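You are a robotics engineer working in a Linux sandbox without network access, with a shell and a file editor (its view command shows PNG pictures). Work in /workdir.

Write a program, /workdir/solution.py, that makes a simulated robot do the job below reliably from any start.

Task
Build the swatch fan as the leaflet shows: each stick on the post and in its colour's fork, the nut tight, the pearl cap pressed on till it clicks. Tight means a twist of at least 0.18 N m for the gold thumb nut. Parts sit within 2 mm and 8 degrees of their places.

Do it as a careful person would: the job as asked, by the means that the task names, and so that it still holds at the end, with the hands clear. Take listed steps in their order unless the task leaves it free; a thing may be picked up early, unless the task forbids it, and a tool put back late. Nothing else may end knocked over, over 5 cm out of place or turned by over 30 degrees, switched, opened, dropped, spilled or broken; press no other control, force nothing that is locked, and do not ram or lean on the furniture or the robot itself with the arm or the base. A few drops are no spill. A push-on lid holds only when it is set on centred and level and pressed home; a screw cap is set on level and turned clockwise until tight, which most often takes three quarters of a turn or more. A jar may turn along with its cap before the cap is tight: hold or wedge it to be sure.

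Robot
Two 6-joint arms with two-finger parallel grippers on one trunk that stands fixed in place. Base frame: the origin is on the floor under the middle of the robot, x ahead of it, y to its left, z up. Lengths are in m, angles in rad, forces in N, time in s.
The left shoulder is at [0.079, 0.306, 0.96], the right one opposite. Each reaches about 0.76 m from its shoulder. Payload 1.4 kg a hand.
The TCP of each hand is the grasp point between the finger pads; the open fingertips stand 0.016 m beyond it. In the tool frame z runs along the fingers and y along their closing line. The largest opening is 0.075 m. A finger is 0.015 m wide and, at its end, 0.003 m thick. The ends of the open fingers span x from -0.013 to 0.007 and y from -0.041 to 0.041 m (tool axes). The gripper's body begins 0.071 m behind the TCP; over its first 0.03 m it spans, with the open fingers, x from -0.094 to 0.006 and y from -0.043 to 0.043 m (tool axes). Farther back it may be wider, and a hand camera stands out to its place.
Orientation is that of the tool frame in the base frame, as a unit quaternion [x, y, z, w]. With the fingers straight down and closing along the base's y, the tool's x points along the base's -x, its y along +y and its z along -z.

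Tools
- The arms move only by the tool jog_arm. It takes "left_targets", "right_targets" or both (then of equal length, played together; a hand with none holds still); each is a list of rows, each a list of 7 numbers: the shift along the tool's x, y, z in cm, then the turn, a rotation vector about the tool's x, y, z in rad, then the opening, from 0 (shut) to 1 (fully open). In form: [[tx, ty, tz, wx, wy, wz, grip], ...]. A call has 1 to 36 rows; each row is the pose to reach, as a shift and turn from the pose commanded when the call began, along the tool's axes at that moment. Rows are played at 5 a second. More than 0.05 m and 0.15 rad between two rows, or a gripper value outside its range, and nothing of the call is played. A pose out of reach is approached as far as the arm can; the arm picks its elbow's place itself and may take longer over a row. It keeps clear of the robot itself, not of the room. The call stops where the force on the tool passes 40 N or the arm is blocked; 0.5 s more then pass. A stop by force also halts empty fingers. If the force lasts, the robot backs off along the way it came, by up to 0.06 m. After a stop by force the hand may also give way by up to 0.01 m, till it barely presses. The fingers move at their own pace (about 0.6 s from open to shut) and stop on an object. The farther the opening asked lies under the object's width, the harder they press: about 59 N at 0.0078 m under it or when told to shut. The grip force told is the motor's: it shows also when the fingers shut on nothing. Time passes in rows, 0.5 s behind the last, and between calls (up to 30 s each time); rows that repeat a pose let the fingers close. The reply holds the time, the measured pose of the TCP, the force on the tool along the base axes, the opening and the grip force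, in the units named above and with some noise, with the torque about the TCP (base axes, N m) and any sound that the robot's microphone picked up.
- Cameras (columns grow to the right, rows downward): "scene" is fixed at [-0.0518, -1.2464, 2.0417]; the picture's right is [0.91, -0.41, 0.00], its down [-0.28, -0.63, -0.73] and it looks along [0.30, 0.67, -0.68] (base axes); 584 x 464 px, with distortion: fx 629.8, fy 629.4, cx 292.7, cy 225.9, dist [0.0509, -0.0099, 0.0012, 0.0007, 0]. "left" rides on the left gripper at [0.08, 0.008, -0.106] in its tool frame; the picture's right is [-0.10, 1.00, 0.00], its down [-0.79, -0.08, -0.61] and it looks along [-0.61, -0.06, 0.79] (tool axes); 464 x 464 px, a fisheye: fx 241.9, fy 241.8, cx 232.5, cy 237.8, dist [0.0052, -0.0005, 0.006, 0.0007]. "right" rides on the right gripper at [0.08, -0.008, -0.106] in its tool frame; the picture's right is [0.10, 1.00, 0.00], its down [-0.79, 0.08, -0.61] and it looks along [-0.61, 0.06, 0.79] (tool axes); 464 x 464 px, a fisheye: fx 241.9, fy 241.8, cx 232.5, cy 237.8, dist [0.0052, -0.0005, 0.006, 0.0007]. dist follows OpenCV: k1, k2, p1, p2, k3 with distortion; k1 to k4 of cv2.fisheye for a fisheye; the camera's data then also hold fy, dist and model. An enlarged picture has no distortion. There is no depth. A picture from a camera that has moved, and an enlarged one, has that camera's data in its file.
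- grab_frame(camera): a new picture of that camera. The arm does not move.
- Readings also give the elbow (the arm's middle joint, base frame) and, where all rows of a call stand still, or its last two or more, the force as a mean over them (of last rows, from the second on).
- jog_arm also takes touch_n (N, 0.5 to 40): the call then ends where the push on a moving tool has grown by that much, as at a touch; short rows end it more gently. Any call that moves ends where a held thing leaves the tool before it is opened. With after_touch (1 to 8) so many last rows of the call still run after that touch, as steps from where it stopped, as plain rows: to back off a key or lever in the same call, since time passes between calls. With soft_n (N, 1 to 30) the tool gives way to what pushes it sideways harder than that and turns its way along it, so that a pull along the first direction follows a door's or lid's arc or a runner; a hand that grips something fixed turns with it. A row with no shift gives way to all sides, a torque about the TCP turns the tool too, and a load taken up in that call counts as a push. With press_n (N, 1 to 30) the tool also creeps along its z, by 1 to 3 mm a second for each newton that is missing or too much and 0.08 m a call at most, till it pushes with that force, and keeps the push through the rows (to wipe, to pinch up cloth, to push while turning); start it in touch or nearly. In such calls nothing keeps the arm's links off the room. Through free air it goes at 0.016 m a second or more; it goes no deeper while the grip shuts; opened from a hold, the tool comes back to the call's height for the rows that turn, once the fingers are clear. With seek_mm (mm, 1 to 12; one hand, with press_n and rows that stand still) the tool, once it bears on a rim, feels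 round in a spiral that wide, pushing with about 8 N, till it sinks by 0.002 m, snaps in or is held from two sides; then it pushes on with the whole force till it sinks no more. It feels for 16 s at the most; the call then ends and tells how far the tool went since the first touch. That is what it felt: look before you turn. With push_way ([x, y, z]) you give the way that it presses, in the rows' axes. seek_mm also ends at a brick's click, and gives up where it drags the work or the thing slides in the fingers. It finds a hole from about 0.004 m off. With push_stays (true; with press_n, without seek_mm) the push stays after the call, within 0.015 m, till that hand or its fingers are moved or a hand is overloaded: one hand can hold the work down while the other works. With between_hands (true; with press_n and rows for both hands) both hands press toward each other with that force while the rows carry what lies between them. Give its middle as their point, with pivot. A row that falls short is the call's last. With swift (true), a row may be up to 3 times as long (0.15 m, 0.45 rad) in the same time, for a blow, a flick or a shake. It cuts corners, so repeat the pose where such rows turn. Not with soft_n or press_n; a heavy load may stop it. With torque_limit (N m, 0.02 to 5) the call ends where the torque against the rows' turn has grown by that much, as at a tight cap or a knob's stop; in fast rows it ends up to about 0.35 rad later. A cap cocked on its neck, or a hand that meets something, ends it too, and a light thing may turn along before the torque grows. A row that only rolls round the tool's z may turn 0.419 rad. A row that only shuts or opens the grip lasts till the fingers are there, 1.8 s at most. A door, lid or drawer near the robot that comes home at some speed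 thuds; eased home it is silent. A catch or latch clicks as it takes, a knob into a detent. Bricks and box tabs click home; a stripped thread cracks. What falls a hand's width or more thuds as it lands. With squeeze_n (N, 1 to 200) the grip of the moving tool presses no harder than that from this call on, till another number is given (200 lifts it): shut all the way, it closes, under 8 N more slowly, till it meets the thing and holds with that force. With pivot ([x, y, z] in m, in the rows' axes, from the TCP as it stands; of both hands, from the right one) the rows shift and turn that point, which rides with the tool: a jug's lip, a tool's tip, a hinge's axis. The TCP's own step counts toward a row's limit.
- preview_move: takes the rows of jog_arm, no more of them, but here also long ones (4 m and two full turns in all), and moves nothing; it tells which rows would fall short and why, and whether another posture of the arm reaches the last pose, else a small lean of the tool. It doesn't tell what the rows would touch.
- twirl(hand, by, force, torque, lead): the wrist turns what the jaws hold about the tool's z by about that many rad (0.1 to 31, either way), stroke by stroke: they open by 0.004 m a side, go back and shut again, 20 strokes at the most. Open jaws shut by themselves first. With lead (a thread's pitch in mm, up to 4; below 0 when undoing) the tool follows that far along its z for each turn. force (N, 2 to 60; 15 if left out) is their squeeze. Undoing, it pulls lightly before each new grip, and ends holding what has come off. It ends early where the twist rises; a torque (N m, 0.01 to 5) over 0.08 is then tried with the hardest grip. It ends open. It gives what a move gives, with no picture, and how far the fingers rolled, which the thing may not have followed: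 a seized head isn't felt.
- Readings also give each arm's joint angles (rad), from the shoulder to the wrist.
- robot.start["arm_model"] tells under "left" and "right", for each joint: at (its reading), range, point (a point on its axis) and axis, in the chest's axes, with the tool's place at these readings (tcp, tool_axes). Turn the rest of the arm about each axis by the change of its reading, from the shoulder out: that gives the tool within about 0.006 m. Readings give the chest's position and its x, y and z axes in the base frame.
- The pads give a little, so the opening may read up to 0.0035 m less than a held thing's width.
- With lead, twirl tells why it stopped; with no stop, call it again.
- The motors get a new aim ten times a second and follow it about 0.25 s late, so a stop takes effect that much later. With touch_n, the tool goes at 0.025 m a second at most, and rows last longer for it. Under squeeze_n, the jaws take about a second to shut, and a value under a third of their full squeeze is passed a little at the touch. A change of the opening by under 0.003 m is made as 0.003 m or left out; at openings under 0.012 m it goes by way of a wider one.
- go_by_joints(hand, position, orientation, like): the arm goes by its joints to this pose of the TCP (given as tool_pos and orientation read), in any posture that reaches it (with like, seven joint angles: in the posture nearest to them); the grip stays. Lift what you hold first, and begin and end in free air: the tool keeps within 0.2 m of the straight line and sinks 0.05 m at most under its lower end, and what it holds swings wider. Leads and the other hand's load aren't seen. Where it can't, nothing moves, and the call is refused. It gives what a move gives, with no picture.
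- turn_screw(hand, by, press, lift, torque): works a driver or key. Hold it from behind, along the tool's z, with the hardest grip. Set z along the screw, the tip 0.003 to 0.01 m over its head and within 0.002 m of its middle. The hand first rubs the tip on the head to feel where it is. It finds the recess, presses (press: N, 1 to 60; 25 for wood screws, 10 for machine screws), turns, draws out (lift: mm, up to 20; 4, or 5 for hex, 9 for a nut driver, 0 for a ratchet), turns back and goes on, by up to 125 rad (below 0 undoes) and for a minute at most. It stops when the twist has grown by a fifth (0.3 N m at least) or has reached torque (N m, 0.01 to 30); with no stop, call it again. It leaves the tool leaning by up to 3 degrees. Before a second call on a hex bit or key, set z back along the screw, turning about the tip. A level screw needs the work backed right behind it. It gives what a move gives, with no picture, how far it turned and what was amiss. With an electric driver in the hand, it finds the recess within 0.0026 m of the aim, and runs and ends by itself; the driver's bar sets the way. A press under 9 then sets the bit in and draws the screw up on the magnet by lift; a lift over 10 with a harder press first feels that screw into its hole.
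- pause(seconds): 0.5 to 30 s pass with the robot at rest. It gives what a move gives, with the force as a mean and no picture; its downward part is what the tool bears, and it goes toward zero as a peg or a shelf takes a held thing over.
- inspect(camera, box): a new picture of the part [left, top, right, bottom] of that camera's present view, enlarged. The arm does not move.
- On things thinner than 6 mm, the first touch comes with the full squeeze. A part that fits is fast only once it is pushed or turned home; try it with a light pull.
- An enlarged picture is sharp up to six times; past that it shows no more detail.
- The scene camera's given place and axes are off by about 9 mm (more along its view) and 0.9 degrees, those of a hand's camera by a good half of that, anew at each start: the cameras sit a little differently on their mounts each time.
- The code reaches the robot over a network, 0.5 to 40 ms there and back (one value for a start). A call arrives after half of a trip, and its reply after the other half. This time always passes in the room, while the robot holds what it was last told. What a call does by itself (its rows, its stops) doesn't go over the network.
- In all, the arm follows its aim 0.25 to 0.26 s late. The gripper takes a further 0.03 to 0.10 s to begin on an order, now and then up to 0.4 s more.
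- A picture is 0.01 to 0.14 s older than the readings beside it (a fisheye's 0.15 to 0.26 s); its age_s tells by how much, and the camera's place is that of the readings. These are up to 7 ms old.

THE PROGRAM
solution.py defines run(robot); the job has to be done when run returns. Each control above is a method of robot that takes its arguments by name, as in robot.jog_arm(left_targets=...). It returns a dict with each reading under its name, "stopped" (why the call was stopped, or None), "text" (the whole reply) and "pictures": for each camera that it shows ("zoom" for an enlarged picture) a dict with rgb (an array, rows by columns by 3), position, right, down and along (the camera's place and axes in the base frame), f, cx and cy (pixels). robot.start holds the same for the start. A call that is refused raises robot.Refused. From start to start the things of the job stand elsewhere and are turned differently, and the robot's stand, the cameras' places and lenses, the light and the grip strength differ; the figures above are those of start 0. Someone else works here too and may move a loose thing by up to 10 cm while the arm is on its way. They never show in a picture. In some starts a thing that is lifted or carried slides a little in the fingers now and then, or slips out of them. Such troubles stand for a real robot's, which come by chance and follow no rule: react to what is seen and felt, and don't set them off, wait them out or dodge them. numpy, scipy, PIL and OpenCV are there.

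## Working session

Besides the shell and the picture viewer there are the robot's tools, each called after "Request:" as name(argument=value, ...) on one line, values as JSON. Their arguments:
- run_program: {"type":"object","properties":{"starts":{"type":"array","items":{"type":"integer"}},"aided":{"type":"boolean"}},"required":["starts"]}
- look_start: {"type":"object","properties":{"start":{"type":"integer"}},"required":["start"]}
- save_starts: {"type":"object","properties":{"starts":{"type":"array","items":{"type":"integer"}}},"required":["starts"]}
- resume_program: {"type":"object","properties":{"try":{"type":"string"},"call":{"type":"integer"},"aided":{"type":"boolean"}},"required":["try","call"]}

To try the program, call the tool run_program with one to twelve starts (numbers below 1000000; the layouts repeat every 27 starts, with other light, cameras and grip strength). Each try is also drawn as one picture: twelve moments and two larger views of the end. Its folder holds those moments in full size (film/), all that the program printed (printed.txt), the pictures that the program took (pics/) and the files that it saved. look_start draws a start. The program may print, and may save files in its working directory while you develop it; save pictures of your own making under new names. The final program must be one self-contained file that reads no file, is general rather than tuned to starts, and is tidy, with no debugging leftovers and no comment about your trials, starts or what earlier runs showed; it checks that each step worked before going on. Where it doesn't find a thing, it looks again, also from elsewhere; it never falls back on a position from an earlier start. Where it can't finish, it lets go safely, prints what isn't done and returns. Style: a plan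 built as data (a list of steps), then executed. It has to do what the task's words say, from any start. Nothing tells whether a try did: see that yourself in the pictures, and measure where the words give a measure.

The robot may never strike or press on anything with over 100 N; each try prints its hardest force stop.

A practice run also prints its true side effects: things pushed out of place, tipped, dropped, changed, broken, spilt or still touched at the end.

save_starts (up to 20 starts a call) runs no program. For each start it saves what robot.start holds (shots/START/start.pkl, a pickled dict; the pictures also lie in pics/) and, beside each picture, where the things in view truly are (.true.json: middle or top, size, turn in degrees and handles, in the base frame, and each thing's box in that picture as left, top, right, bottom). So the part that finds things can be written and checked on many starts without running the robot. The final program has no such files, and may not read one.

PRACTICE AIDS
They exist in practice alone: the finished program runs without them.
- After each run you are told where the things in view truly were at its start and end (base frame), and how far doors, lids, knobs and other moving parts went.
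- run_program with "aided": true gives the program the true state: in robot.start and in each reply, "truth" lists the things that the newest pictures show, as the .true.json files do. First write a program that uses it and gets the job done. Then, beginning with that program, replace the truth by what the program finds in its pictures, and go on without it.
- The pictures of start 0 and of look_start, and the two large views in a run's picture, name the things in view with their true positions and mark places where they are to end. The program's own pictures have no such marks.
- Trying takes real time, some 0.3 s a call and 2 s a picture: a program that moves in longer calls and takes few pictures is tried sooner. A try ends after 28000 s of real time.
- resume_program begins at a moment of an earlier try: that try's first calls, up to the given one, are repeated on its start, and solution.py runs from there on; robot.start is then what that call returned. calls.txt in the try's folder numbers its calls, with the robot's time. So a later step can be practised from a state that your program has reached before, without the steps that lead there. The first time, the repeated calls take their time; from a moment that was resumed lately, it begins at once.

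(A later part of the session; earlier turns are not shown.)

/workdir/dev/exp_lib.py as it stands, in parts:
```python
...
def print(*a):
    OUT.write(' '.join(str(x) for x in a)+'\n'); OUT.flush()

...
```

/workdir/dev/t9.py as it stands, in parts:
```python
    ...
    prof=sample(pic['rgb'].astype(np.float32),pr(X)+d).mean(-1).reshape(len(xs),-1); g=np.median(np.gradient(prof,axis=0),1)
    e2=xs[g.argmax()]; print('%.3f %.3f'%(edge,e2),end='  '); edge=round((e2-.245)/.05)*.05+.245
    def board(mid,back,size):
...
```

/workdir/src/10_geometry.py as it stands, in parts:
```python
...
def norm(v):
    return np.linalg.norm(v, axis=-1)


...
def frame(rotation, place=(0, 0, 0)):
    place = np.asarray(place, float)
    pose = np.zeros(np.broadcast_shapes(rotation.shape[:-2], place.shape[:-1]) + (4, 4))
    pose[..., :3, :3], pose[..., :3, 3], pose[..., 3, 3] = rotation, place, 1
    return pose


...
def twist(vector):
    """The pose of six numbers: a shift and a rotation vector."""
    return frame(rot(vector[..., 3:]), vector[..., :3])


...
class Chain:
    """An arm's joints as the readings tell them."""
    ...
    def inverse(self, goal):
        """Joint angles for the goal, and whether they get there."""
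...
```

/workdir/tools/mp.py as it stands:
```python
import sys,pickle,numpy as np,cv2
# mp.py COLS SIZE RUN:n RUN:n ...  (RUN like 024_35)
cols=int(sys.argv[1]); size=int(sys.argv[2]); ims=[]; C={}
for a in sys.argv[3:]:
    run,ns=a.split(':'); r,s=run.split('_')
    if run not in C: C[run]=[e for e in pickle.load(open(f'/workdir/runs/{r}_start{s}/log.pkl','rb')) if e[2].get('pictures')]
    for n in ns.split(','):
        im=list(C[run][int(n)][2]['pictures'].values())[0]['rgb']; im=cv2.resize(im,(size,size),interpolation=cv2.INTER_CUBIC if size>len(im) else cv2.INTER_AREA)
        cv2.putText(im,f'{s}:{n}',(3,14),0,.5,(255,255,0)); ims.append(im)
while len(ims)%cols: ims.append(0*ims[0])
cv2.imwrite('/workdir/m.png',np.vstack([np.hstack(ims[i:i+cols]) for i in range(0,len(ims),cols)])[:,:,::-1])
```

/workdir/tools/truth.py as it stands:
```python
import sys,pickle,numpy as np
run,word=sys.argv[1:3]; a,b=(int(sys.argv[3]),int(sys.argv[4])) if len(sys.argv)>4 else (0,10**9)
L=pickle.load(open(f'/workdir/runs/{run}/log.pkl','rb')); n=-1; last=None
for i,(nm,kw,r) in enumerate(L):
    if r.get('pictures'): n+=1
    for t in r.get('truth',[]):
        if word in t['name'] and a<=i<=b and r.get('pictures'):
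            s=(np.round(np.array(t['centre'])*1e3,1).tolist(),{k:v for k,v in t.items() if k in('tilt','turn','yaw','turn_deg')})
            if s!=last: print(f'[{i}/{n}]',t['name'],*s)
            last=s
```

View /workdir/m.png

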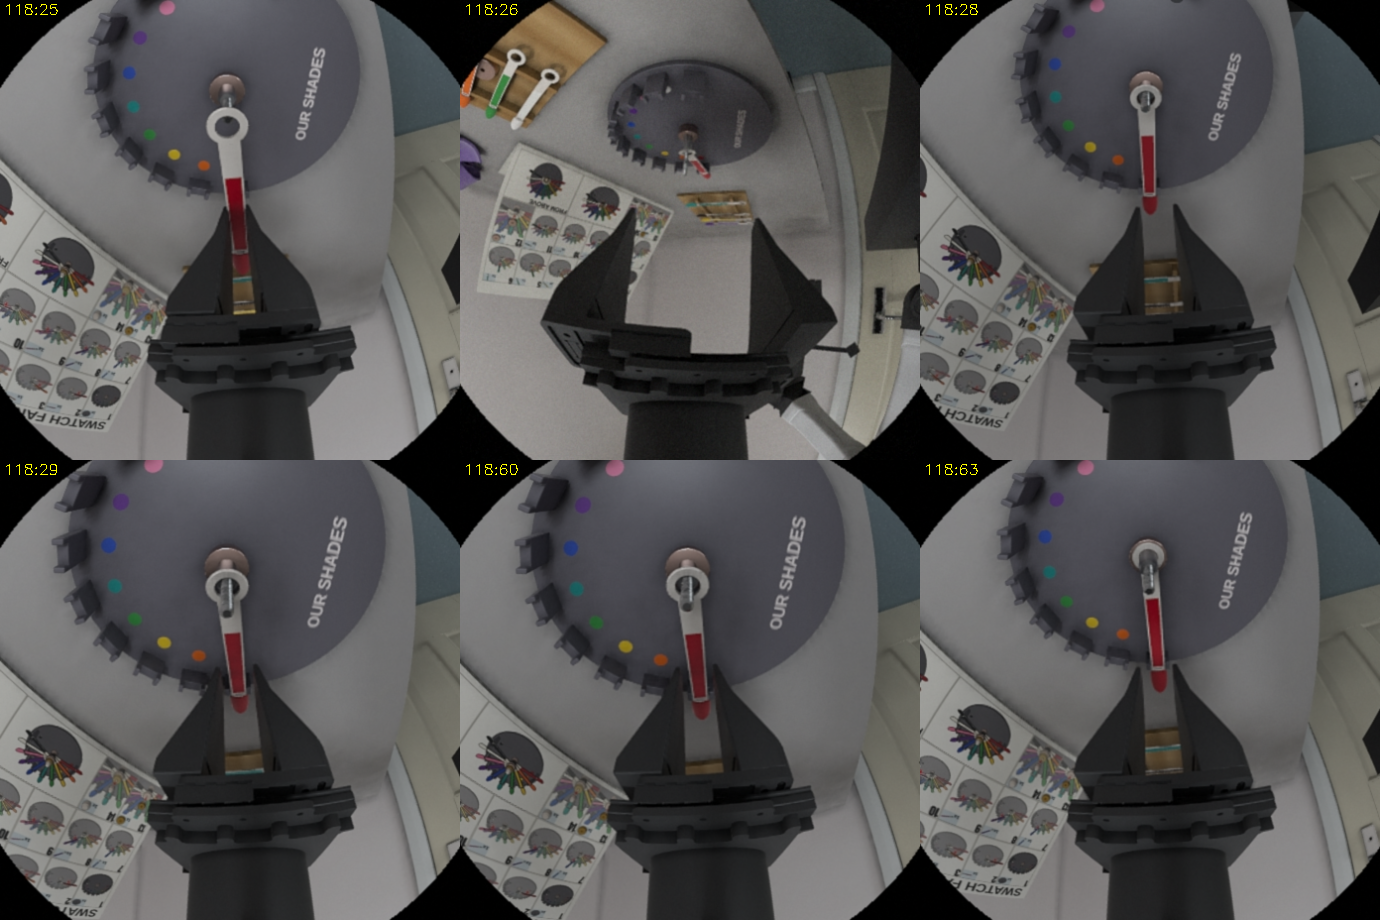

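```bash
cd /workdir; sed 's/np.float64//g' runs/029_start118/out.txt | sed -n '/DONE tighten/,$p' | grep -v "feel\|at part" | cut -c1-150 | head -70; echo; grep -B6 -A6 TROUBLE runs/029_start128/out.txt | cut -c1-200;  echo; grep -B6 -A6 TROUBLE runs/029_start93/out.txt | cut -c1-200
```

```text
[726/234] DONE tighten the thumb nut
[730/236]   spot pearl cap [ 333. -198.  755.] 0.9644 0.9625 True
[734/238]   measured pearl cap [ 335.42 -192.02  747.96] tilt [133, 133] [(0.86), (0.95)]
[734/238]   grip right yaw 140 pitch -30 cost 2.811 footing [0.37] headroom 0.03011
[736/239]   not seen 0.07664
[741/241]   measured pearl cap [ 335.76 -192.23  748.68] tilt [136, 133] [(0.74), (0.94)]
[741/241]   grip right yaw 340 pitch 0 cost 3.585 footing [0.34] headroom 0.06868
[750/245]   width 0.016
[752/246]     held 0.9048 [-3.43  0.52  8.09] [0.69 0.1  0.72] was [-0.95  0.   10.33]
[752/246]   stand up at [ 398.68 -421.15  757.63] pitch -30 tilt 104.8 cost 2.259 headroom 0.03212
[762/248]   measured pearl cap [ 402.84 -423.6   748.22] tilt [90, 90] [(0.96), (0.83)]
[762/248]   grip right yaw 89 pitch -30 cost 1.646 footing [0.29] headroom 0.03105
[764/249]   not seen 0.2208
[769/251]   measured pearl cap [ 402.23 -424.01  749.15] tilt [90, 90] [(0.89), (0.92)]
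[769/251]   grip right yaw 288 pitch 45 cost 2.247 footing [0.33] headroom 0.01134
[771/252]   not seen 0.3231
[776/254]   measured pearl cap [ 402.26 -423.94  748.86] tilt [91, 90] [(0.98), (0.94)]
[776/254]   grip right yaw 89 pitch -30 cost 3.094 footing [0.28] headroom 0.03169
[778/255]   not seen 0.3544
[783/257]   measured pearl cap [ 402.23 -424.06  748.7 ] tilt [91, 90] [(0.96), (0.92)]
[783/257]   grip right yaw 288 pitch 45 cost 3.723 footing [0.31] headroom 0.01087
[785/258]   not seen 0.3297
[790/260]   measured pearl cap [ 402.08 -424.23  748.79] tilt [90, 90] [(0.95), (0.93)]
[790/260]   grip right yaw 88 pitch -30 cost 4.54 footing [0.27] headroom 0.03162
[792/261]   not seen 0.2642
[797/263]   measured pearl cap [ 402.17 -424.02  748.95] tilt [91, 90] [(0.93), (0.9)]
[797/263]   grip right yaw 288 pitch 45 cost 5.158 footing [0.31] headroom 0.01113
[799/264]   not seen 0.3383
[804/266]   measured pearl cap [ 402.34 -424.03  748.68] tilt [91, 90] [(0.93), (0.9)]
[804/266]   grip right yaw 88 pitch -30 cost 6.062 footing [0.28] headroom 0.0315
[806/267]   not seen 0.254
[807/267] TROUBLE the pearl cap could not be picked up
[811/269]     stand 0.82 [380.43  86.97 739.72] -23.41
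[812/270]   on post pearl cap 0.3481 height 79.69 [ 1.35  0.95 78.27] 0.2236
[816/272]   measured pearl cap [ 402.6  -424.48  749.21] tilt [91, 90] [(0.93), (0.96)]
[816/272]   grip right yaw 98 pitch -30 cost 1.532 footing [0.26] headroom 0.03204
[818/273]   not seen 0.2134
[823/275]   measured pearl cap [ 401.97 -424.11  749.08] tilt [90, 90] [(0.94), (0.94)]
[823/275]   grip right yaw 88 pitch -25 cost 2.575 footing [0.28] headroom 0.04246
[825/276]   not seen 0.1473
[830/278]   measured pearl cap [ 404.07 -424.51  748.14] tilt [91, 91] [(0.96), (0.98)]
[830/278]   grip right yaw 288 pitch 45 cost 3.247 footing [0.34] headroom 0.0103
[832/279]   not seen 0.3628
[837/281]   measured pearl cap [ 403.42 -424.28  748.76] tilt [91, 87] [(1.0), (0.83)]
[837/281]   grip right yaw 89 pitch -30 cost 3.746 footing [0.2] headroom 0.03145
[850/287]   measured pearl cap [ 403.7  -424.42  748.25] tilt [92, 91] [(1.0), (0.94)]
[850/287]   grip right yaw 288 pitch 40 cost 4.568 footing [0.23] headroom 0.02234
[854/289]   not seen 0.875
[859/291]   measured pearl cap [ 403.24 -424.77  748.11] tilt [91, 91] [(0.93), (0.99)]
[859/291]   grip right yaw 268 pitch 45 cost 5.707 footing [0.34] headroom 0.01027
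[861/292]   not seen 0.402
[866/294]   measured pearl cap [ 402.42 -423.91  749.11] tilt [90, 90] [(0.95), (0.96)]
[866/294]   grip right yaw 289 pitch 45 cost 6.067 footing [0.29] headroom 0.0113
[868/295]   not seen 0.333
[873/297]   measured pearl cap [ 403.49 -424.57  747.97] tilt [90, 91] [(1.0), (1.0)]
[873/297]   grip right yaw 88 pitch -30 cost 7.032 footing [0.29] headroom 0.03079
[886/303]   measured pearl cap [ 403.78 -424.49  748.05] tilt [90, 91] [(1.0), (0.96)]
[886/303]   grip right yaw 288 pitch 40 cost 7.705 footing [0.31] headroom 0.0222
[890/305]   not seen 0.7917
[891/305] TROUBLE the pearl cap could not be picked up
[897/307]     stand 0.87 [380.29  87.31 739.79] -23.33
[898/308]   on post pearl cap 0.1804 height 71.85 [ 0.96 -1.06 72.53] 0.0982
[902/310]   measured pearl cap [ 403.37 -424.28  749.04] tilt [90, 91] [(0.97), (0.98)]
[902/310]   grip right yaw 278 pitch 45 cost 1.693 footing [0.3] headroom 0.0112
[904/311]   not seen 0.3977
[909/313]   measured pearl cap [ 404.04 -425.38  747.85] tilt [91, 91] [(0.99), (0.96)]
[909/313]   grip right yaw 288 pitch 45 cost 2.559 footing [0.28] headroom 0.009976
[911/314]   not seen 0.3005
[916/316]   measured pearl cap [ 402.58 -424.7   748.77] tilt [91, 90] [(0.91), (0.98)]
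[916/316]   grip right yaw 269 pitch 40 cost 3.253 footing [0.34] headroom 0.0229

[74/24] lift [ 9.98 -6.18 35.28] [-0.45  0.75  6.24]
[82/25] stand off [ 1.31 -3.03] 0
[82/25] DONE bring the stand within reach
[84/26] hover 0 left 12 1 [ 1.    1.71  1.18 -0.09 -0.07 -0.68] z 0.7632
[86/27]   at grip 0.98 [0.63 1.56 0.18] z 0.7631
[91/28]     see 0.94 77 0.98 195 hand [-0.07 -0.13  0.04  0.   -0.01 -0.2 ] stand [-34.37  86.96   1.11   0.12   0.7   10.12]
[92/28] TROUBLE the left arm does not reach there
[103/30] face [ 0.4  -0.04] -136 [0.3  0.3  0.27 0.27 0.27]
[103/30] stand off [-85.41  27.61] -14
[113/31] lift [ 8.    7.37 31.24] [-0.76 -1.11  5.96]
[123/32] stand off [2.07 3.5 ] 4
[126/33] hover 0 left 12 1 [ 0.84 -0.36  0.99 -0.03 -0.16 -0.56] z 0.763
[128/34]   at grip 0.97 [0.2  1.36 0.11] z 0.7631

[386/134]   width 0.0304
[388/135]     held 0.9608 [-0.57  0.19 15.36] [-0.02  0.   -1.  ] was [ 0.34  0.   13.86]
[391/136]     held 1 [-0.7   0.13 14.88] [-0.01 -0.   -1.  ] was [ 0.38  0.1  13.88]
[392/137]     stand 0.85 [385.    46.94 741.61] -67.29
[394/138]     stand 0.86 [388.77  49.87 742.69] -67.41
[395/139]     held 0.9475 [-0.45  0.27 14.83] [-0.19  0.02 -0.98] was [ 0.07  0.06 13.68]
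[395/139] TROUBLE the right arm does not reach there
[402/141]     stand 0.9 [384.01  44.46 740.57] -67.47
[404/142]     stand 0.9 [384.34  43.71 740.14] -67.52
[405/143]   on post hub cover 0.1434 height 57.35 [-0.75 -1.24 59.26] 0.1202
[408/145]   spot hub cover [345.  64. 750.] 0.8057 0.8623 True
[413/147]   measured hub cover [344.18  63.89 755.59] tilt [0, 1] [np.float64(0.79), np.float64(0.87)]
[413/147]   grip right yaw 28 pitch 0 cost 0.5333 footing [0.22] headroom 0.02409
--
[589/201]   width 0.0158
[591/202]     held 0.9583 [-0.28  0.54 10.42] [ 0.01 -0.01 -1.  ] was [0.24 0.   9.68]
[594/203]     held 0.92 [-0.88  0.32 11.13] [ 0.02 -0.   -1.  ] was [0.24 0.48 9.64]
[595/204]     stand 0.87 [386.42  47.55 742.65] -67.32
[596/204]    >> jog_arm stopped in row 12 (right hand): the arm was blocked; the commanded pose is now the measured one stops so far: 1 | stopped in row 12 (right hand): the arm was blocked; the comma
[597/204]    >> go_by_joints  stops so far: 1
[597/204] TROUBLE the right arm was stopped: stopped in row 12 (right hand): the arm was blocked; the commanded pose is now the measured one
[598/204]    >> jog_arm  stops so far: 1
[599/204]    >> jog_arm  stops so far: 1
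[600/204]    >> jog_arm  stops so far: 1
[601/204]    >> jog_arm  stops so far: 1
[602/204]    >> jog_arm  stops so far: 1
[603/204]    >> jog_arm  stops so far: 1
```

```bash
cd /workdir; python3 tools/mp.py 4 340 029_118:239,249,252,289,248,247,305,311; sed 's/np.float64//g' runs/029_start93/out.txt | sed -n '/DONE look over/,/DONE put on the hub/p' | cut -c1-200; python3 tools/truth.py 029_start93 "hub cover" 380 415 | cut -c1-200; sed -n '395,403p;596,600p' runs/029_start93/calls.txt | cut -c1-250
```

```text
[374/128] DONE look over the table
[377/130]   spot hub cover [ 405. -116.  750.] 0.8839 0.9661 True
[381/132]   measured hub cover [ 408.11 -113.12  753.49] tilt [1, 1] [(0.91), (0.93)]
[381/132]   grip right yaw 0 pitch 0 cost 0.4848 footing [0.24] headroom 0.05199
[383/133]   at part 0.9658 [ -1.44  -1.45 -33.97] depth -1.814
[385/134]   at part 0.9723 [-0.33  0.62 -0.36] depth -1.414
[386/134]   width 0.0304
[388/135]     held 0.9608 [-0.57  0.19 15.36] [-0.02  0.   -1.  ] was [ 0.34  0.   13.86]
[391/136]     held 1 [-0.7   0.13 14.88] [-0.01 -0.   -1.  ] was [ 0.38  0.1  13.88]
[392/137]     stand 0.85 [385.    46.94 741.61] -67.29
[394/138]     stand 0.86 [388.77  49.87 742.69] -67.41
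[395/139]     held 0.9475 [-0.45  0.27 14.83] [-0.19  0.02 -0.98] was [ 0.07  0.06 13.68]
[395/139] TROUBLE the right arm does not reach there
[402/141]     stand 0.9 [384.01  44.46 740.57] -67.47
[404/142]     stand 0.9 [384.34  43.71 740.14] -67.52
[405/143]   on post hub cover 0.1434 height 57.35 [-0.75 -1.24 59.26] 0.1202
[408/145]   spot hub cover [345.  64. 750.] 0.8057 0.8623 True
[413/147]   measured hub cover [344.18  63.89 755.59] tilt [0, 1] [(0.79), (0.87)]
[413/147]   grip right yaw 28 pitch 0 cost 0.5333 footing [0.22] headroom 0.02409
[416/148]   at part 0.8938 [ -2.57   1.4  -35.14] depth -1.206
[418/149]   at part 0.9124 [-1.19 -0.32 -1.78] depth -0.4651
[420/150]   at part 0.9045 [-1.03 -0.57 -1.66] depth -0.5157
[422/151]   at part 0.8959 [-0.4  -0.89 -1.22] depth -0.4007
[423/151]   width 0.0301
[425/152]     held 0.9266 [ 0.15  0.29 14.94] [-0.02 -0.   -1.  ] was [ 0.81  0.   14.72]
[428/153]     held 1 [ 0.25  0.25 15.28] [-0.02  0.   -1.  ] was [ 0.45  0.26 14.47]
[429/154]     stand 0.77 [384.4   43.15 740.61] -67.51
[431/155]     stand 0.78 [383.66  43.48 740.77] -67.4
[432/156]     held 0.9843 [ 0.2   0.35 15.26] [-0.02  0.   -1.  ] was [ 0.68  0.21 14.62]
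[434/157]     stand 0.79 [383.39  44.57 740.16] -67.34
[434/157]   landed [ 2.83  4.58 76.5 ] [0.6 0.5 3.1]
[436/158]     stand 0.79 [383.26  43.15 740.39] -67.42
[437/159]     held 1 [ 0.15  0.28 15.34] [-0.02  0.   -1.  ] was [ 0.31  0.34 15.09]
[439/160]     stand 0.81 [383.12  43.75 740.79] -67.45
[439/160]   landed [ 0.25 -0.83 69.01] [-1.3 -0.9 -0.3]
[439/160]   feel 0 [ 0.43 -0.75 69.01] [0. 0. 0.] [-1.3 -0.9 -0.3]
[441/161]     stand 0.82 [383.47  43.63 740.27] -67.4
[446/162]     stand 0.88 [383.23  45.64 739.98] -67.34
[447/163]   on post hub cover 0.7937 height 44.2 [ 0.5   0.41 43.36] 0.351
[447/163] DONE put on the hub cover
[381/132] hub cover [415.0, -97.0, 752.0] {'yaw': -110.0, 'tilt': 0}
[388/135] hub cover [415.0, -97.0, 773.0] {'yaw': -110.0, 'tilt': 0}
[391/136] hub cover [383.0, 51.0, 831.0] {'yaw': -64.0, 'tilt': 0}
[394/138] hub cover [391.0, 76.0, 809.0] {'yaw': -61.0, 'tilt': 5}
[400/140] hub cover [344.0, 78.0, 754.0] {'yaw': -101.0, 'tilt': 0}
395 698.0 s inspect
396 700.8 s jog_arm
397 702.2 s jog_arm
398 703.1 s jog_arm
399 704.9 s jog_arm
400 705.0 s grab_frame
401 708.3 s jog_arm
402 708.3 s grab_frame
403 710.9 s jog_arm
596 1095.6 s jog_arm
597 1096.4 s go_by_joints
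598 1097.4 s jog_arm
599 1102.7 s jog_arm
600 1106.1 s jog_arm
```

View /workdir/m.png

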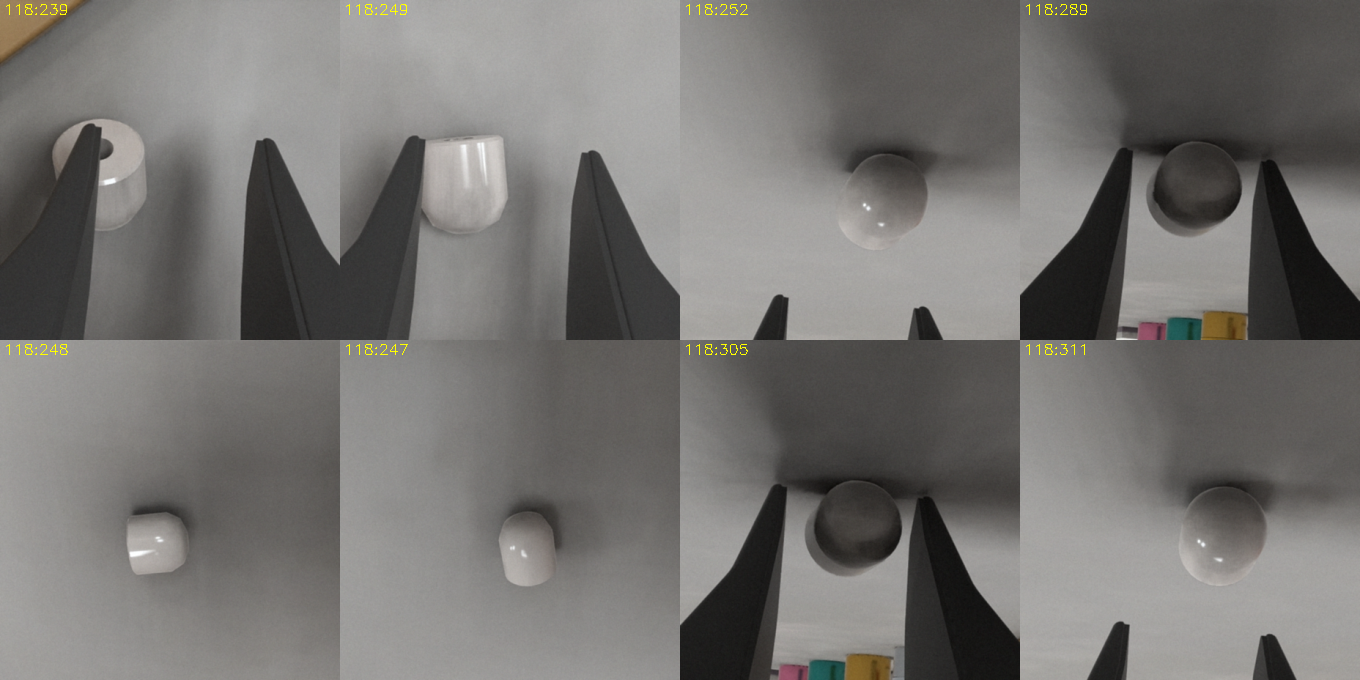

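```bash
cd /workdir; cat src/10_geometry.py | sed -n '95,170p'; cd dev; python - <<'E'
import pickle, numpy as np
np.set_printoptions(precision=3, suppress=True, linewidth=200)
L=pickle.load(open('../runs/029_start93/log.pkl','rb'))
for i in [389,390,393,396,397,398,592,593,596,597,598]:
    n,kw,r=L[i]
    print(i,n,r['time'],np.array(r['right_tool_pos'])*1e3,np.array(r['right_joint angles']),r['right_ft_force'], r['right_gripper_width'], r.get('stopped'))
    if n=='jog_arm' and i in (393,596): print(np.array(kw['right_targets']))
    if n=='jog_arm' and i in (393,596): print(r['text'])
E
```

```text
def yaw_of(pose):
    return np.arctan2(pose[1, 0], pose[0, 0])


def tilt_of(pose):
    return np.arccos(np.clip(pose[2, 2], -1, 1))


def raised(pose, height):
    return shift(z=height) @ pose


def levelled(pose, height):
    return turn("z", yaw_of(pose), (*pose[:2, 3], height))


def downward(place, yaw, pitch=0.0):
    """Tool pose with the fingers down, the camera looking along yaw, the tips swung ahead by pitch."""
    return turn("z", yaw, place) @ turn("y", np.pi - pitch)


inv = np.linalg.inv


class Chain:
    """An arm's joints as the readings tell them."""

    MOVING = [0, 1, 3, 4, 5, 6]

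    def __init__(self, start, side):
        model = start["arm_model"][side]
        chest = frame(np.array(start["chest axes"]).T, start["chest position"])
        self.home = np.array(model["at"])[self.MOVING]
        self.low, self.high = np.array(model["range"])[self.MOVING].T
        self.points = carry(chest, model["point"])[self.MOVING]
        self.axes = unit(np.array(model["axis"])[self.MOVING] @ chest[:3, :3].T)
        self.tool = twist(untwist(chest @ frame(np.array(model["tool_axes"]).T, model["tcp"])))

    def forward(self, joints):
        """Tool pose and Jacobian, for one set of joint angles or many."""
        turns = rot((joints - self.home)[..., None] * self.axes)
        links = frame(turns, self.points - np.einsum("...ij,...j->...i", turns, self.points))
        for j in range(1, 6):
            links[..., j, :, :] = links[..., j - 1, :, :] @ links[..., j, :, :]
        pose = links[..., 5, :, :] @ self.tool
        axes = np.einsum("...ij,...j->...i", links[..., :3, :3], self.axes)
        points = np.einsum("...ij,...j->...i", links[..., :3, :3], self.points) + links[..., :3, 3]
        columns = np.concatenate([np.cross(axes, pose[..., None, :3, 3] - points), axes], -1)
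        return pose, np.swapaxes(columns, -1, -2)

    def bearing(self, place):
        """Direction of a place as seen from the first joint."""
        return np.arctan2(place[..., 1] - self.points[0, 1], place[..., 0] - self.points[0, 0])

    def inverse(self, goal):
        """Joint angles for the goal, and whether they get there."""
        joints = np.broadcast_to(self.home, goal.shape[:-2] + (6,)).copy()
        for _ in range(25):
            pose, jacobian = self.forward(joints)
            error = gap(pose, goal)
            if np.abs(error).max() < 1e-6:
                break
            across = np.swapaxes(jacobian, -1, -2)
            step = (across @ np.linalg.solve(jacobian @ across + 1e-5 * np.eye(6), error[..., None]))[..., 0]
            joints += step * (0.5 / np.maximum(np.abs(step).max(-1, keepdims=True), 0.5))
            joints[..., 2] = np.maximum(joints[..., 2], 0.3)
        return joints, np.abs(error).max(-1) < 1e-3

    def room(self, joints):
        """How far the joints are from their stops and the elbow from stretching, in rad."""
        to_stops = np.minimum(joints - self.low, self.high - joints).min(-1)
        return np.minimum(to_stops, (joints[..., 2] - 0.45) / 2)
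389 jog_arm 689.6 [412.6 -84.9 849. ] [0.483 0.698 0.    1.4   0.962 1.534 0.489] [0.7, 0.1, 0.3] 0.0304 None
390 jog_arm 693.6 [377.   71.4 849.9] [0.848 1.143 0.    0.576 1.337 1.534 0.047] [-1.3, -2.1, -0.2] 0.0304 None
393 jog_arm 696.9 [388.4 100.  831.6] [0.866 1.229 0.    0.475 1.265 1.534 0.061] [-5.3, -7.8, -2.4] 0.0303 None
[[-0.163  0.284  0.298 -0.     0.     0.     0.   ]
 [-0.328  0.569  0.596 -0.001  0.     0.     0.   ]
 [-0.494  0.853  0.895 -0.001  0.001  0.     0.   ]
 [-0.259  0.967  1.18   0.012  0.013  0.007  0.   ]
 [-0.697  0.752  0.641 -0.013 -0.01  -0.007  0.   ]
 [-0.318  0.939  1.109  0.009  0.01   0.006  0.   ]
 [-0.64   0.781  0.714 -0.01  -0.007 -0.005  0.   ]
 [-0.377  0.911  1.038  0.005  0.007  0.004  0.   ]
 [-0.582  0.81   0.786 -0.006 -0.004 -0.003  0.   ]
 [-0.436  0.882  0.966  0.002  0.004  0.002  0.   ]
 [-0.523  0.839  0.859 -0.003 -0.001 -0.001  0.   ]
 [-0.494  0.853  0.895 -0.001  0.001  0.     0.   ]]
time: 696.9
left_tool_pos: [0.2572, 0.4215, 0.9271]
left_orientation: [-0.165, 0.986, -0.007, -0.017]
left_ft_force: [0.3, 0.3, 0.8]
left_wrist_torque: [0.01, -0.01, -0.02]
left_gripper_width: 0.0745
left_finger_force: 0.0
left_joint angles: [-0.518, 0.068, 0.0, 1.974, 1.136, 1.569, -0.187]
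left_elbow: [0.093, 0.319, 1.223]
right_tool_pos: [0.3884, 0.1, 0.8316]
right_orientation: [-0.392, 0.916, 0.055, 0.069]
right_ft_force: [-5.3, -7.8, -2.4]
right_wrist_torque: [0.24, -0.17, -0.02]
right_gripper_width: 0.0303
right_finger_force: 52.7
right_joint angles: [0.866, 1.229, 0.0, 0.475, 1.265, 1.534, 0.061]
right_elbow: [0.2341, -0.095, 1.0488]
right joints allow a turn about the tool's z of: [1.92, -2.094]
chest position: [-0.0001, 0.0001, 0.9599]
chest axes: [[1.0, 0.0, 0.0], [0.0, 1.0, 0.0], [0.0, 0.0, 1.0]]
396 jog_arm 700.8 [386.9  98.1 825.6] [0.867 1.248 0.    0.459 1.278 1.536 0.061] [1.7, 2.9, 0.4] 0.0303 None
397 jog_arm 702.2 [388.2  98.9 829.2] [0.866 1.239 0.    0.463 1.274 1.534 0.059] [-0.9, -0.8, -1.6] 0.0423 None
398 jog_arm 703.1 [380.3  89.7 848.9] [0.866 1.175 0.    0.511 1.312 1.534 0.059] [2.8, 3.4, 0.1] 0.0423 None
592 jog_arm 1087.2 [ 366.5 -308.4  850.4] [-0.19   0.192  0.     2.162  0.71   1.536  1.529] [0.3, 0.4, 0.0] 0.0158 None
593 jog_arm 1092.1 [382.3  78.3 851.2] [0.85  1.161 0.    0.532 1.332 1.536 0.045] [-2.1, -2.5, 0.1] 0.0158 None
596 jog_arm 1095.6 [395.7 102.6 826.5] [0.862 1.213 0.    0.529 1.197 1.546 0.056] [3.4, 2.8, -0.3] 0.0158 stopped in row 12 (right hand): the arm was blocked; the commanded pose is now the measured one
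[[-0.153  0.252  0.288 -0.     0.     0.     0.   ]
 [-0.307  0.504  0.575 -0.001  0.     0.     0.   ]
 [-0.466  0.757  0.864 -0.001  0.001  0.     0.   ]
 [-0.216  0.871  1.153  0.012  0.013  0.007  0.   ]
 [-0.682  0.654  0.608 -0.013 -0.01  -0.007  0.   ]
 [-0.279  0.843  1.081  0.009  0.01   0.006  0.   ]
 [-0.621  0.684  0.682 -0.009 -0.007 -0.005  0.   ]
 [-0.341  0.814  1.009  0.005  0.007  0.004  0.   ]
 [-0.559  0.713  0.755 -0.006 -0.004 -0.003  0.   ]
 [-0.404  0.786  0.937  0.002  0.004  0.002  0.   ]
 [-0.497  0.742  0.828 -0.003 -0.001 -0.001  0.   ]
 [-0.466  0.757  0.864 -0.001  0.001  0.     0.   ]]
time: 1095.6
left_tool_pos: [0.2567, 0.4219, 0.9288]
left_orientation: [-0.167, 0.986, -0.007, -0.014]
left_ft_force: [0.0, -0.2, -0.5]
left_wrist_torque: [0.01, 0.02, 0.0]
left_gripper_width: 0.0748
left_finger_force: 0.0
left_joint angles: [-0.522, 0.061, 0.0, 1.974, 1.138, 1.569, -0.187]
left_elbow: [0.0909, 0.318, 1.2242]
right_tool_pos: [0.3957, 0.1026, 0.8265]
right_orientation: [-0.391, 0.915, 0.056, 0.085]
right_ft_force: [3.4, 2.8, -0.3]
right_wrist_torque: [0.0, -0.02, -0.02]
right_gripper_width: 0.0158
right_finger_force: 53.0
right_joint angles: [0.862, 1.213, 0.0, 0.529, 1.197, 1.546, 0.056]
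right_elbow: [0.234, -0.0969, 1.0529]
right joints allow a turn about the tool's z of: [1.92, -2.094]
chest position: [-0.0001, 0.0001, 0.9599]
chest axes: [[1.0, 0.0, 0.0], [0.0, 1.0, 0.0], [0.0, 0.0, 1.0]]
stops so far: 1
stopped in row 12 (right hand): the arm was blocked; the commanded pose is now the measured one
597 go_by_joints 1096.4 [393.4 100.2 817.9] [0.864 1.234 0.    0.517 1.21  1.548 0.058] [1.4, 1.8, -1.0] 0.0158 None
598 jog_arm 1097.4 [390.8  96.8 858.3] [0.864 1.154 0.    0.517 1.269 1.548 0.058] [1.3, 2.1, 1.1] 0.0158 None
```

```bash
cd /workdir/dev; cat > chain.py <<'E'
import pickle, sys, numpy as np
sys.path.insert(0,'..')
from scipy.spatial.transform import Rotation as R
np.set_printoptions(precision=3, suppress=True, linewidth=200)
src=''.join(open(f'../src/{f}').read() for f in ['10_geometry.py'])
exec(src)
L=pickle.load(open(f'../runs/{sys.argv[1]}/log.pkl','rb'))
side=sys.argv[2]; want=[int(a) for a in sys.argv[3:]]
s=L[0][2]; ch=Chain(s,side)
def P(r): return frame(R.from_quat(r[side+'_orientation']).as_matrix(), r[side+'_tool_pos'])
cmd=P(s)
for i,(n,kw,r) in enumerate(L):
    if n=='jog_arm' and side+'_targets' in kw:
        rows=np.array(kw[side+'_targets']); c0=cmd
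        ps=[c0@twist(row[:6]*np.repeat([.01,1],3)) for row in rows]
        cmd=ps[-1]
        if i in want:
            print(i, 'rows',len(rows), 'dt', r['time']-L[i-1][2]['time'], r['stopped'])
            print(np.array([np.r_[p[:3,3]*1e3, ch.inverse(p)[0]] for p in ps]))
            print('  read', np.array(r[side+'_tool_pos'])*1e3, np.array(r[side+'_joint angles'])[Chain.MOVING], r[side+'_ft_force'])
    if n=='go_by_joints' and kw['hand']==side and 'refused' not in r:
        cmd=frame(R.from_quat(kw['orientation']).as_matrix(), kw['position'])
E
python chain.py 029_start93 right 390 393 428 431 596; python - <<'E'
import pickle, numpy as np
s=pickle.load(open('../runs/029_start93/log.pkl','rb'))[0][2]
print(s['arm_model']['right']['range'])
E
```

```text
390 rows 17 dt 4.0 None
[[415.001 -72.736 853.666   0.509   0.722   1.337   0.994   1.536   0.456]
 [416.05  -60.771 854.597   0.535   0.755   1.276   1.022   1.536   0.424]
 [416.424 -48.799 855.365   0.561   0.788   1.215   1.05    1.536   0.392]
 [416.124 -36.857 855.973   0.587   0.821   1.154   1.078   1.536   0.36 ]
 [415.149 -24.982 856.421   0.614   0.854   1.093   1.106   1.536   0.328]
 [413.505 -13.214 856.711   0.64    0.887   1.032   1.134   1.536   0.297]
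 [411.195  -1.587 856.845   0.666   0.92    0.971   1.161   1.536   0.265]
 [408.227   9.859 856.825   0.692   0.953   0.91    1.189   1.536   0.233]
 [404.612  21.09  856.653   0.718   0.986   0.849   1.217   1.536   0.201]
 [400.361  32.069 856.331   0.745   1.019   0.788   1.245   1.536   0.17 ]
 [395.487  42.761 855.862   0.771   1.052   0.727   1.273   1.536   0.138]
 [390.007  53.131 855.249   0.797   1.085   0.666   1.301   1.536   0.106]
 [383.938  63.146 854.494   0.823   1.118   0.605   1.329   1.536   0.074]
 [377.3    72.773 853.6     0.849   1.151   0.544   1.357   1.536   0.043]
 [377.301  72.769 851.213   0.849   1.147   0.56    1.344   1.536   0.043]
 [377.301  72.769 851.213   0.849   1.147   0.56    1.344   1.536   0.043]
 [377.301  72.769 851.213   0.849   1.147   0.56    1.344   1.536   0.043]]
  read [377.   71.4 849.9] [0.848 1.143 0.576 1.337 1.534 0.047] [-1.3, -2.1, -0.2]
[[-2.58309, 3.01942], [-1.53589, 2.05949], [0.0, 0.0], [0.03491, 3.05433], [-1.53589, 1.53589], [0.03491, 3.10669], [-2.05949, 2.05949]]Traceback (most recent call last):
  File "/workdir/dev/chain.py", line 18, in <module>
    print(i, 'rows',len(rows), 'dt', r['time']-L[i-1][2]['time'], r['stopped'])
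                                               ~~~~~~~~~^^^^^^^^
KeyError: 'time'
```

```bash
cd /workdir/dev; sed -i "s/'dt', r\['time'\]-L\[i-1\]\[2\]\['time'\], //" chain.py; python chain.py 029_start93 right 393 428 431 593 596 | cut -c1-150
```

```text
393 rows 12 None
[[376.465  76.172 848.496   0.855   1.17    0.527   1.355   1.536   0.048]
 [375.638  79.585 845.785   0.86    1.194   0.489   1.368   1.536   0.053]
 [374.82   83.009 843.072   0.865   1.224   0.442   1.386   1.536   0.059]
 [372.473  82.362 840.065   0.871   1.237   0.429   1.399   1.549   0.072]
 [376.872  83.542 845.734   0.86    1.212   0.453   1.375   1.525   0.047]
 [373.06   82.528 840.813   0.87    1.234   0.432   1.396   1.546   0.068]
 [376.286  83.393 844.971   0.862   1.215   0.45    1.378   1.528   0.05 ]
 [373.647  82.691 841.564   0.868   1.23    0.435   1.393   1.543   0.065]
 [375.7    83.241 844.209   0.863   1.219   0.447   1.381   1.531   0.054]
 [374.234  82.851 842.317   0.867   1.227   0.439   1.39    1.539   0.062]
 [375.114  83.087 843.45    0.865   1.222   0.444   1.385   1.534   0.057]
 [374.82   83.009 843.072   0.865   1.224   0.442   1.386   1.536   0.059]]
  read [388.4 100.  831.6] [0.866 1.229 0.475 1.265 1.534 0.061] [-5.3, -7.8, -2.4]
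593 rows 22 None
[[ 382.02  -293.313  858.59    -0.133    0.237    2.067    0.755    1.539    1.448]
 [ 395.201 -277.378  862.695   -0.078    0.289    1.98     0.79     1.539    1.37 ]
 [ 407.12  -260.231  866.247   -0.023    0.341    1.892    0.825    1.539    1.292]
 [ 417.68  -241.981  869.249    0.031    0.393    1.805    0.86     1.539    1.214]
 [ 426.793 -222.747  871.706    0.086    0.445    1.717    0.895    1.539    1.136]
 [ 434.38  -202.653  873.625    0.141    0.497    1.63     0.93     1.539    1.058]
 [ 440.375 -181.827  875.015    0.195    0.549    1.542    0.965    1.539    0.98 ]
 [ 444.72  -160.404  875.885    0.25     0.601    1.455    1.       1.539    0.902]
 [ 447.368 -138.519  876.246    0.305    0.653    1.367    1.035    1.539    0.824]
 [ 448.284 -116.313  876.113    0.359    0.705    1.279    1.07     1.539    0.746]
 [ 447.442  -93.928  875.499    0.414    0.757    1.192    1.106    1.539    0.667]
 [ 444.828  -71.508  874.419    0.469    0.809    1.104    1.141    1.539    0.589]
 [ 440.439  -49.196  872.892    0.523    0.861    1.017    1.176    1.539    0.511]
 [ 434.284  -27.138  870.935    0.578    0.913    0.929    1.211    1.539    0.433]
 [ 426.379   -5.478  868.568    0.633    0.966    0.841    1.246    1.539    0.355]
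 [ 416.757   15.641  865.811    0.687    1.018    0.754    1.281    1.539    0.277]
 [ 405.456   36.079  862.686    0.742    1.07     0.666    1.316    1.539    0.199]
 [ 392.529   55.695  859.216    0.797    1.122    0.578    1.351    1.539    0.121]
 [ 378.039   74.356  855.423    0.851    1.174    0.49     1.386    1.539    0.043]
 [ 378.041   74.356  854.739    0.851    1.173    0.496    1.382    1.539    0.043]
 [ 378.041   74.356  854.739    0.851    1.173    0.496    1.382    1.539    0.043]
 [ 378.041   74.356  854.739    0.851    1.173    0.496    1.382    1.539    0.043]]
  read [382.3  78.3 851.2] [0.85  1.161 0.532 1.332 1.536 0.045] [-2.1, -2.5, 0.1]
596 rows 12 stopped in row 12 (right hand): the arm was blocked; the commanded pose is now the measured one
[[377.364  77.446 852.102   0.856   1.197   0.459   1.395   1.539   0.048]
 [376.699  80.552 849.469   0.861   1.226   0.41    1.414   1.539   0.052]
 [376.062  83.689 846.823   0.865   1.27    0.334   1.447   1.539   0.057]
 [373.614  82.935 843.77    0.871   1.283   0.32    1.461   1.552   0.07 ]
 [378.202  84.314 849.528   0.86    1.258   0.346   1.436   1.527   0.046]
 [374.226  83.128 844.53    0.87    1.28    0.324   1.457   1.548   0.067]
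 [377.591  84.139 848.752   0.862   1.262   0.342   1.439   1.53    0.049]
 [374.838  83.317 845.292   0.868   1.277   0.327   1.454   1.545   0.063]
 [376.979  83.961 847.978   0.863   1.265   0.339   1.442   1.534   0.052]
 [375.45   83.505 846.056   0.867   1.273   0.33    1.451   1.542   0.06 ]
 [376.368  83.781 847.208   0.865   1.268   0.336   1.446   1.537   0.055]
 [376.062  83.689 846.823   0.865   1.27    0.334   1.447   1.539   0.057]]
  read [395.7 102.6 826.5] [0.862 1.213 0.529 1.197 1.546 0.056] [3.4, 2.8, -0.3]
```

```bash
cd /workdir/dev; cat > chain2.py <<'E'
import pickle, sys, glob, numpy as np
from scipy.spatial.transform import Rotation as R
np.set_printoptions(precision=3, suppress=True, linewidth=200)
exec(open('../src/10_geometry.py').read())
out=[]
for d in sorted(glob.glob('../runs/029_start*')+glob.glob('../runs/027_start*')):
  L=pickle.load(open(d+'/log.pkl','rb'))
  for side in ('left','right'):
    s=L[0][2]; ch=Chain(s,side)
    def P(r): return frame(R.from_quat(r[side+'_orientation']).as_matrix(), r[side+'_tool_pos'])
    cmd=P(s)
    for i,(n,kw,r) in enumerate(L):
        if n=='jog_arm' and side+'_targets' in kw and 'time' in r:
            rows=np.array(kw[side+'_targets']); c0=cmd
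            ps=c0@twist(rows[:,:6]*np.repeat([.01,1],3))
            cmd=ps[-1]
            j=np.array(r[side+'_joint angles'])[Chain.MOVING]
            if j[2]<0.9:
                q=ch.inverse(ps)[0]
                if q[:,2].min()<0.58:
                    out.append((q[-1,2],q[:,2].min(),d[8:],i,side,(j-q[-1]), norm(np.array(r[side+'_tool_pos'])-cmd[:3,3])*1e3, q[-1,1], r['stopped']))
        if n=='go_by_joints' and kw['hand']==side and 'refused' not in r:
            cmd=frame(R.from_quat(kw['orientation']).as_matrix(), kw['position'])
out.sort(key=lambda o:o[0])
for o in out[:60]: print('%.3f %.3f'%o[:2], *o[2:6], '%.1f %.2f'%o[6:8], (o[8] or '')[:20])
E
timeout 570 python chain2.py
```

```text
0.334 0.320 029_start93 596 right [-0.003 -0.057  0.195 -0.25   0.007 -0.001] 34.0 1.27 stopped in row 12 (r
0.442 0.429 029_start93 393 right [ 0.001  0.005  0.033 -0.121 -0.002  0.002] 24.6 1.22 
0.473 0.473 029_start93 397 right [ 0.     0.011 -0.01   0.007 -0.    -0.   ] 3.3 1.23 
0.473 0.449 029_start93 396 right [ 0.001  0.02  -0.014  0.011  0.002  0.002] 7.2 1.23 
0.475 0.468 027_start73 421 right [ 0.003 -0.003  0.026 -0.016 -0.001  0.001] 4.5 1.19 
0.477 0.465 029_start111 438 right [-0.001 -0.002  0.012 -0.007 -0.003 -0.001] 1.9 1.22 
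0.480 0.459 027_start54 420 right [ 0.002 -0.005  0.038 -0.024  0.002 -0.003] 7.5 1.19 
0.484 0.484 029_start115 418 right [ 0.    -0.017  0.047 -0.029 -0.002 -0.004] 3.5 1.19 
0.491 0.479 027_start58 564 right [ 0.004 -0.006  0.005 -0.007  0.     0.001] 2.3 1.21 
0.492 0.479 029_start115 401 right [-0.     0.009 -0.029  0.015 -0.002  0.005] 2.5 1.20 
0.496 0.490 029_start93 593 right [-0.001 -0.012  0.036 -0.05  -0.003  0.002] 6.8 1.17 
0.499 0.499 029_start111 599 right [-0.007  0.03  -0.064  0.026 -0.001 -0.003] 5.4 1.17 
0.500 0.487 027_start58 572 right [ 0.001 -0.     0.008 -0.01   0.004  0.003] 2.0 1.21 
0.503 0.489 027_start73 563 right [ 0.001 -0.012  0.04  -0.026  0.001 -0.001] 4.5 1.20 
0.504 0.491 027_start73 428 right [ 0.002 -0.003  0.013 -0.01   0.004 -0.002] 2.1 1.20 
0.505 0.505 027_start73 556 right [ 0.002 -0.015  0.043 -0.027  0.001  0.002] 3.8 1.17 
0.511 0.511 027_start73 573 right [ 0.005 -0.024  0.053 -0.034  0.002 -0.002] 2.4 1.17 
0.518 0.504 027_start73 559 right [ 0.004 -0.012  0.028 -0.019  0.004 -0.001] 1.9 1.18 
0.521 0.507 029_start115 409 right [ 0.001  0.009 -0.025  0.01  -0.004  0.001] 3.2 1.20 
0.527 0.474 029_start111 441 right [-0.     0.02  -0.044  0.026 -0.001 -0.001] 1.4 1.21 
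0.527 0.453 029_start93 398 right [ 0.     0.025 -0.016  0.021 -0.    -0.   ] 9.7 1.15 
0.529 0.459 029_start93 598 right [ 0.001  0.009 -0.012  0.003  0.002  0.001] 1.4 1.14 
0.531 0.526 029_start115 548 right [-0.     0.018 -0.048  0.022 -0.001  0.002] 3.5 1.17 
0.542 0.542 027_start93 416 right [ 0.002 -0.028  0.039 -0.027 -0.002  0.001] 3.6 1.15 
0.544 0.544 027_start93 406 right [ 0.002 -0.027  0.034 -0.025  0.007  0.005] 4.6 1.15 
0.544 0.544 027_start93 386 right [ 0.002 -0.025  0.039 -0.028  0.005  0.003] 2.7 1.15 
0.546 0.546 029_start111 453 right [-0.003 -0.008  0.033 -0.018 -0.004 -0.002] 4.7 1.16 
0.549 0.549 027_start93 376 right [-0.002 -0.024  0.03  -0.013  0.004 -0.002] 4.5 1.15 
0.550 0.550 027_start93 396 right [ 0.001 -0.029  0.047 -0.032  0.002  0.001] 2.4 1.15 
0.551 0.522 027_start73 431 right [-0.001  0.002 -0.003 -0.    -0.002 -0.003] 0.6 1.20 
0.555 0.542 029_start111 479 right [-0.002  0.016 -0.03   0.019  0.001 -0.003] 0.7 1.18 
0.558 0.517 029_start113 684 left [-0.003  0.01  -0.02   0.013 -0.002  0.006] 1.6 1.16 
0.560 0.544 029_start93 390 right [-0.001 -0.004  0.016 -0.007 -0.002  0.004] 1.9 1.15 
0.562 0.549 027_start58 560 right [-0.     0.002  0.007 -0.005  0.001 -0.001] 2.6 1.17 
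0.564 0.564 027_start63 349 right [ 0.002 -0.008  0.04  -0.021 -0.001  0.002] 7.1 1.15 
0.564 0.523 027_start58 575 right [-0.003  0.014 -0.018  0.007 -0.    -0.003] 3.2 1.20 
0.566 0.525 027_start73 424 right [-0.001  0.004  0.012 -0.008  0.     0.002] 5.2 1.17 
0.567 0.557 029_start111 476 right [ 0.    -0.002  0.012 -0.004 -0.003 -0.007] 2.0 1.15 
0.568 0.521 027_start73 566 right [ 0.002  0.001  0.004 -0.004  0.001 -0.003] 1.8 1.19 
0.569 0.482 027_start58 179 right [-0.003  0.01   0.007  0.003 -0.001 -0.005] 8.6 1.13 
0.569 0.494 027_start58 198 right [-0.004 -0.008  0.03  -0.017 -0.001 -0.   ] 4.4 1.13 
0.571 0.494 027_start58 169 right [-0.001  0.024 -0.014  0.011  0.001 -0.001] 8.8 1.13 
0.573 0.515 027_start58 567 right [ 0.001 -0.022 -0.001  0.008 -0.008 -0.   ] 11.2 1.20 
0.576 0.576 029_start122 397 right [-0.002 -0.016  0.03  -0.02   0.004 -0.001] 1.6 1.14 
0.578 0.565 029_start111 829 right [-0.005  0.02  -0.033  0.015  0.002 -0.001] 3.8 1.16 
0.578 0.578 029_start118 471 left [-0.002 -0.004  0.028 -0.014 -0.003 -0.001] 5.5 1.14 
0.579 0.579 027_start58 408 right [ 0.001 -0.023  0.039 -0.025 -0.001 -0.001] 1.5 1.14 
0.579 0.579 027_start80 414 right [-0.    -0.006  0.004 -0.012  0.001  0.   ] 2.8 1.14 
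0.580 0.580 027_start72 252 right [-0.004 -0.002 -0.008  0.005 -0.001 -0.004] 3.5 1.12 
0.580 0.542 027_start93 414 right [ 0.006 -0.038  0.055 -0.029 -0.     0.003] 5.5 1.14 
0.583 0.544 027_start93 404 right [ 0.002 -0.031  0.044 -0.026  0.007  0.007] 4.1 1.14 
0.583 0.571 027_start58 568 right [ 0.004 -0.008 -0.028  0.022 -0.008  0.   ] 11.4 1.19 
0.584 0.544 027_start93 384 right [ 0.002 -0.024  0.064 -0.04   0.005  0.003] 4.1 1.14 
0.585 0.571 027_start73 427 right [-0.    -0.023  0.015 -0.005  0.006 -0.002] 7.0 1.19 
0.587 0.544 029_start115 404 right [-0.     0.012 -0.022  0.015  0.001  0.002] 0.4 1.16 
0.588 0.575 027_start58 570 right [ 0.004 -0.022 -0.003  0.006 -0.008  0.   ] 11.7 1.19 
0.589 0.550 027_start93 394 right [ 0.001 -0.038  0.064 -0.037  0.002  0.001] 3.0 1.14 
0.596 0.572 027_start58 563 right [-0.002 -0.012 -0.013  0.024  0.002  0.002] 9.3 1.18 
0.597 0.540 027_start73 562 right [ 0.003 -0.017  0.016 -0.005  0.002 -0.001] 4.5 1.17 
0.597 0.566 029_start115 551 right [-0.002  0.012 -0.023  0.014 -0.001 -0.001] 0.6 1.16 
```

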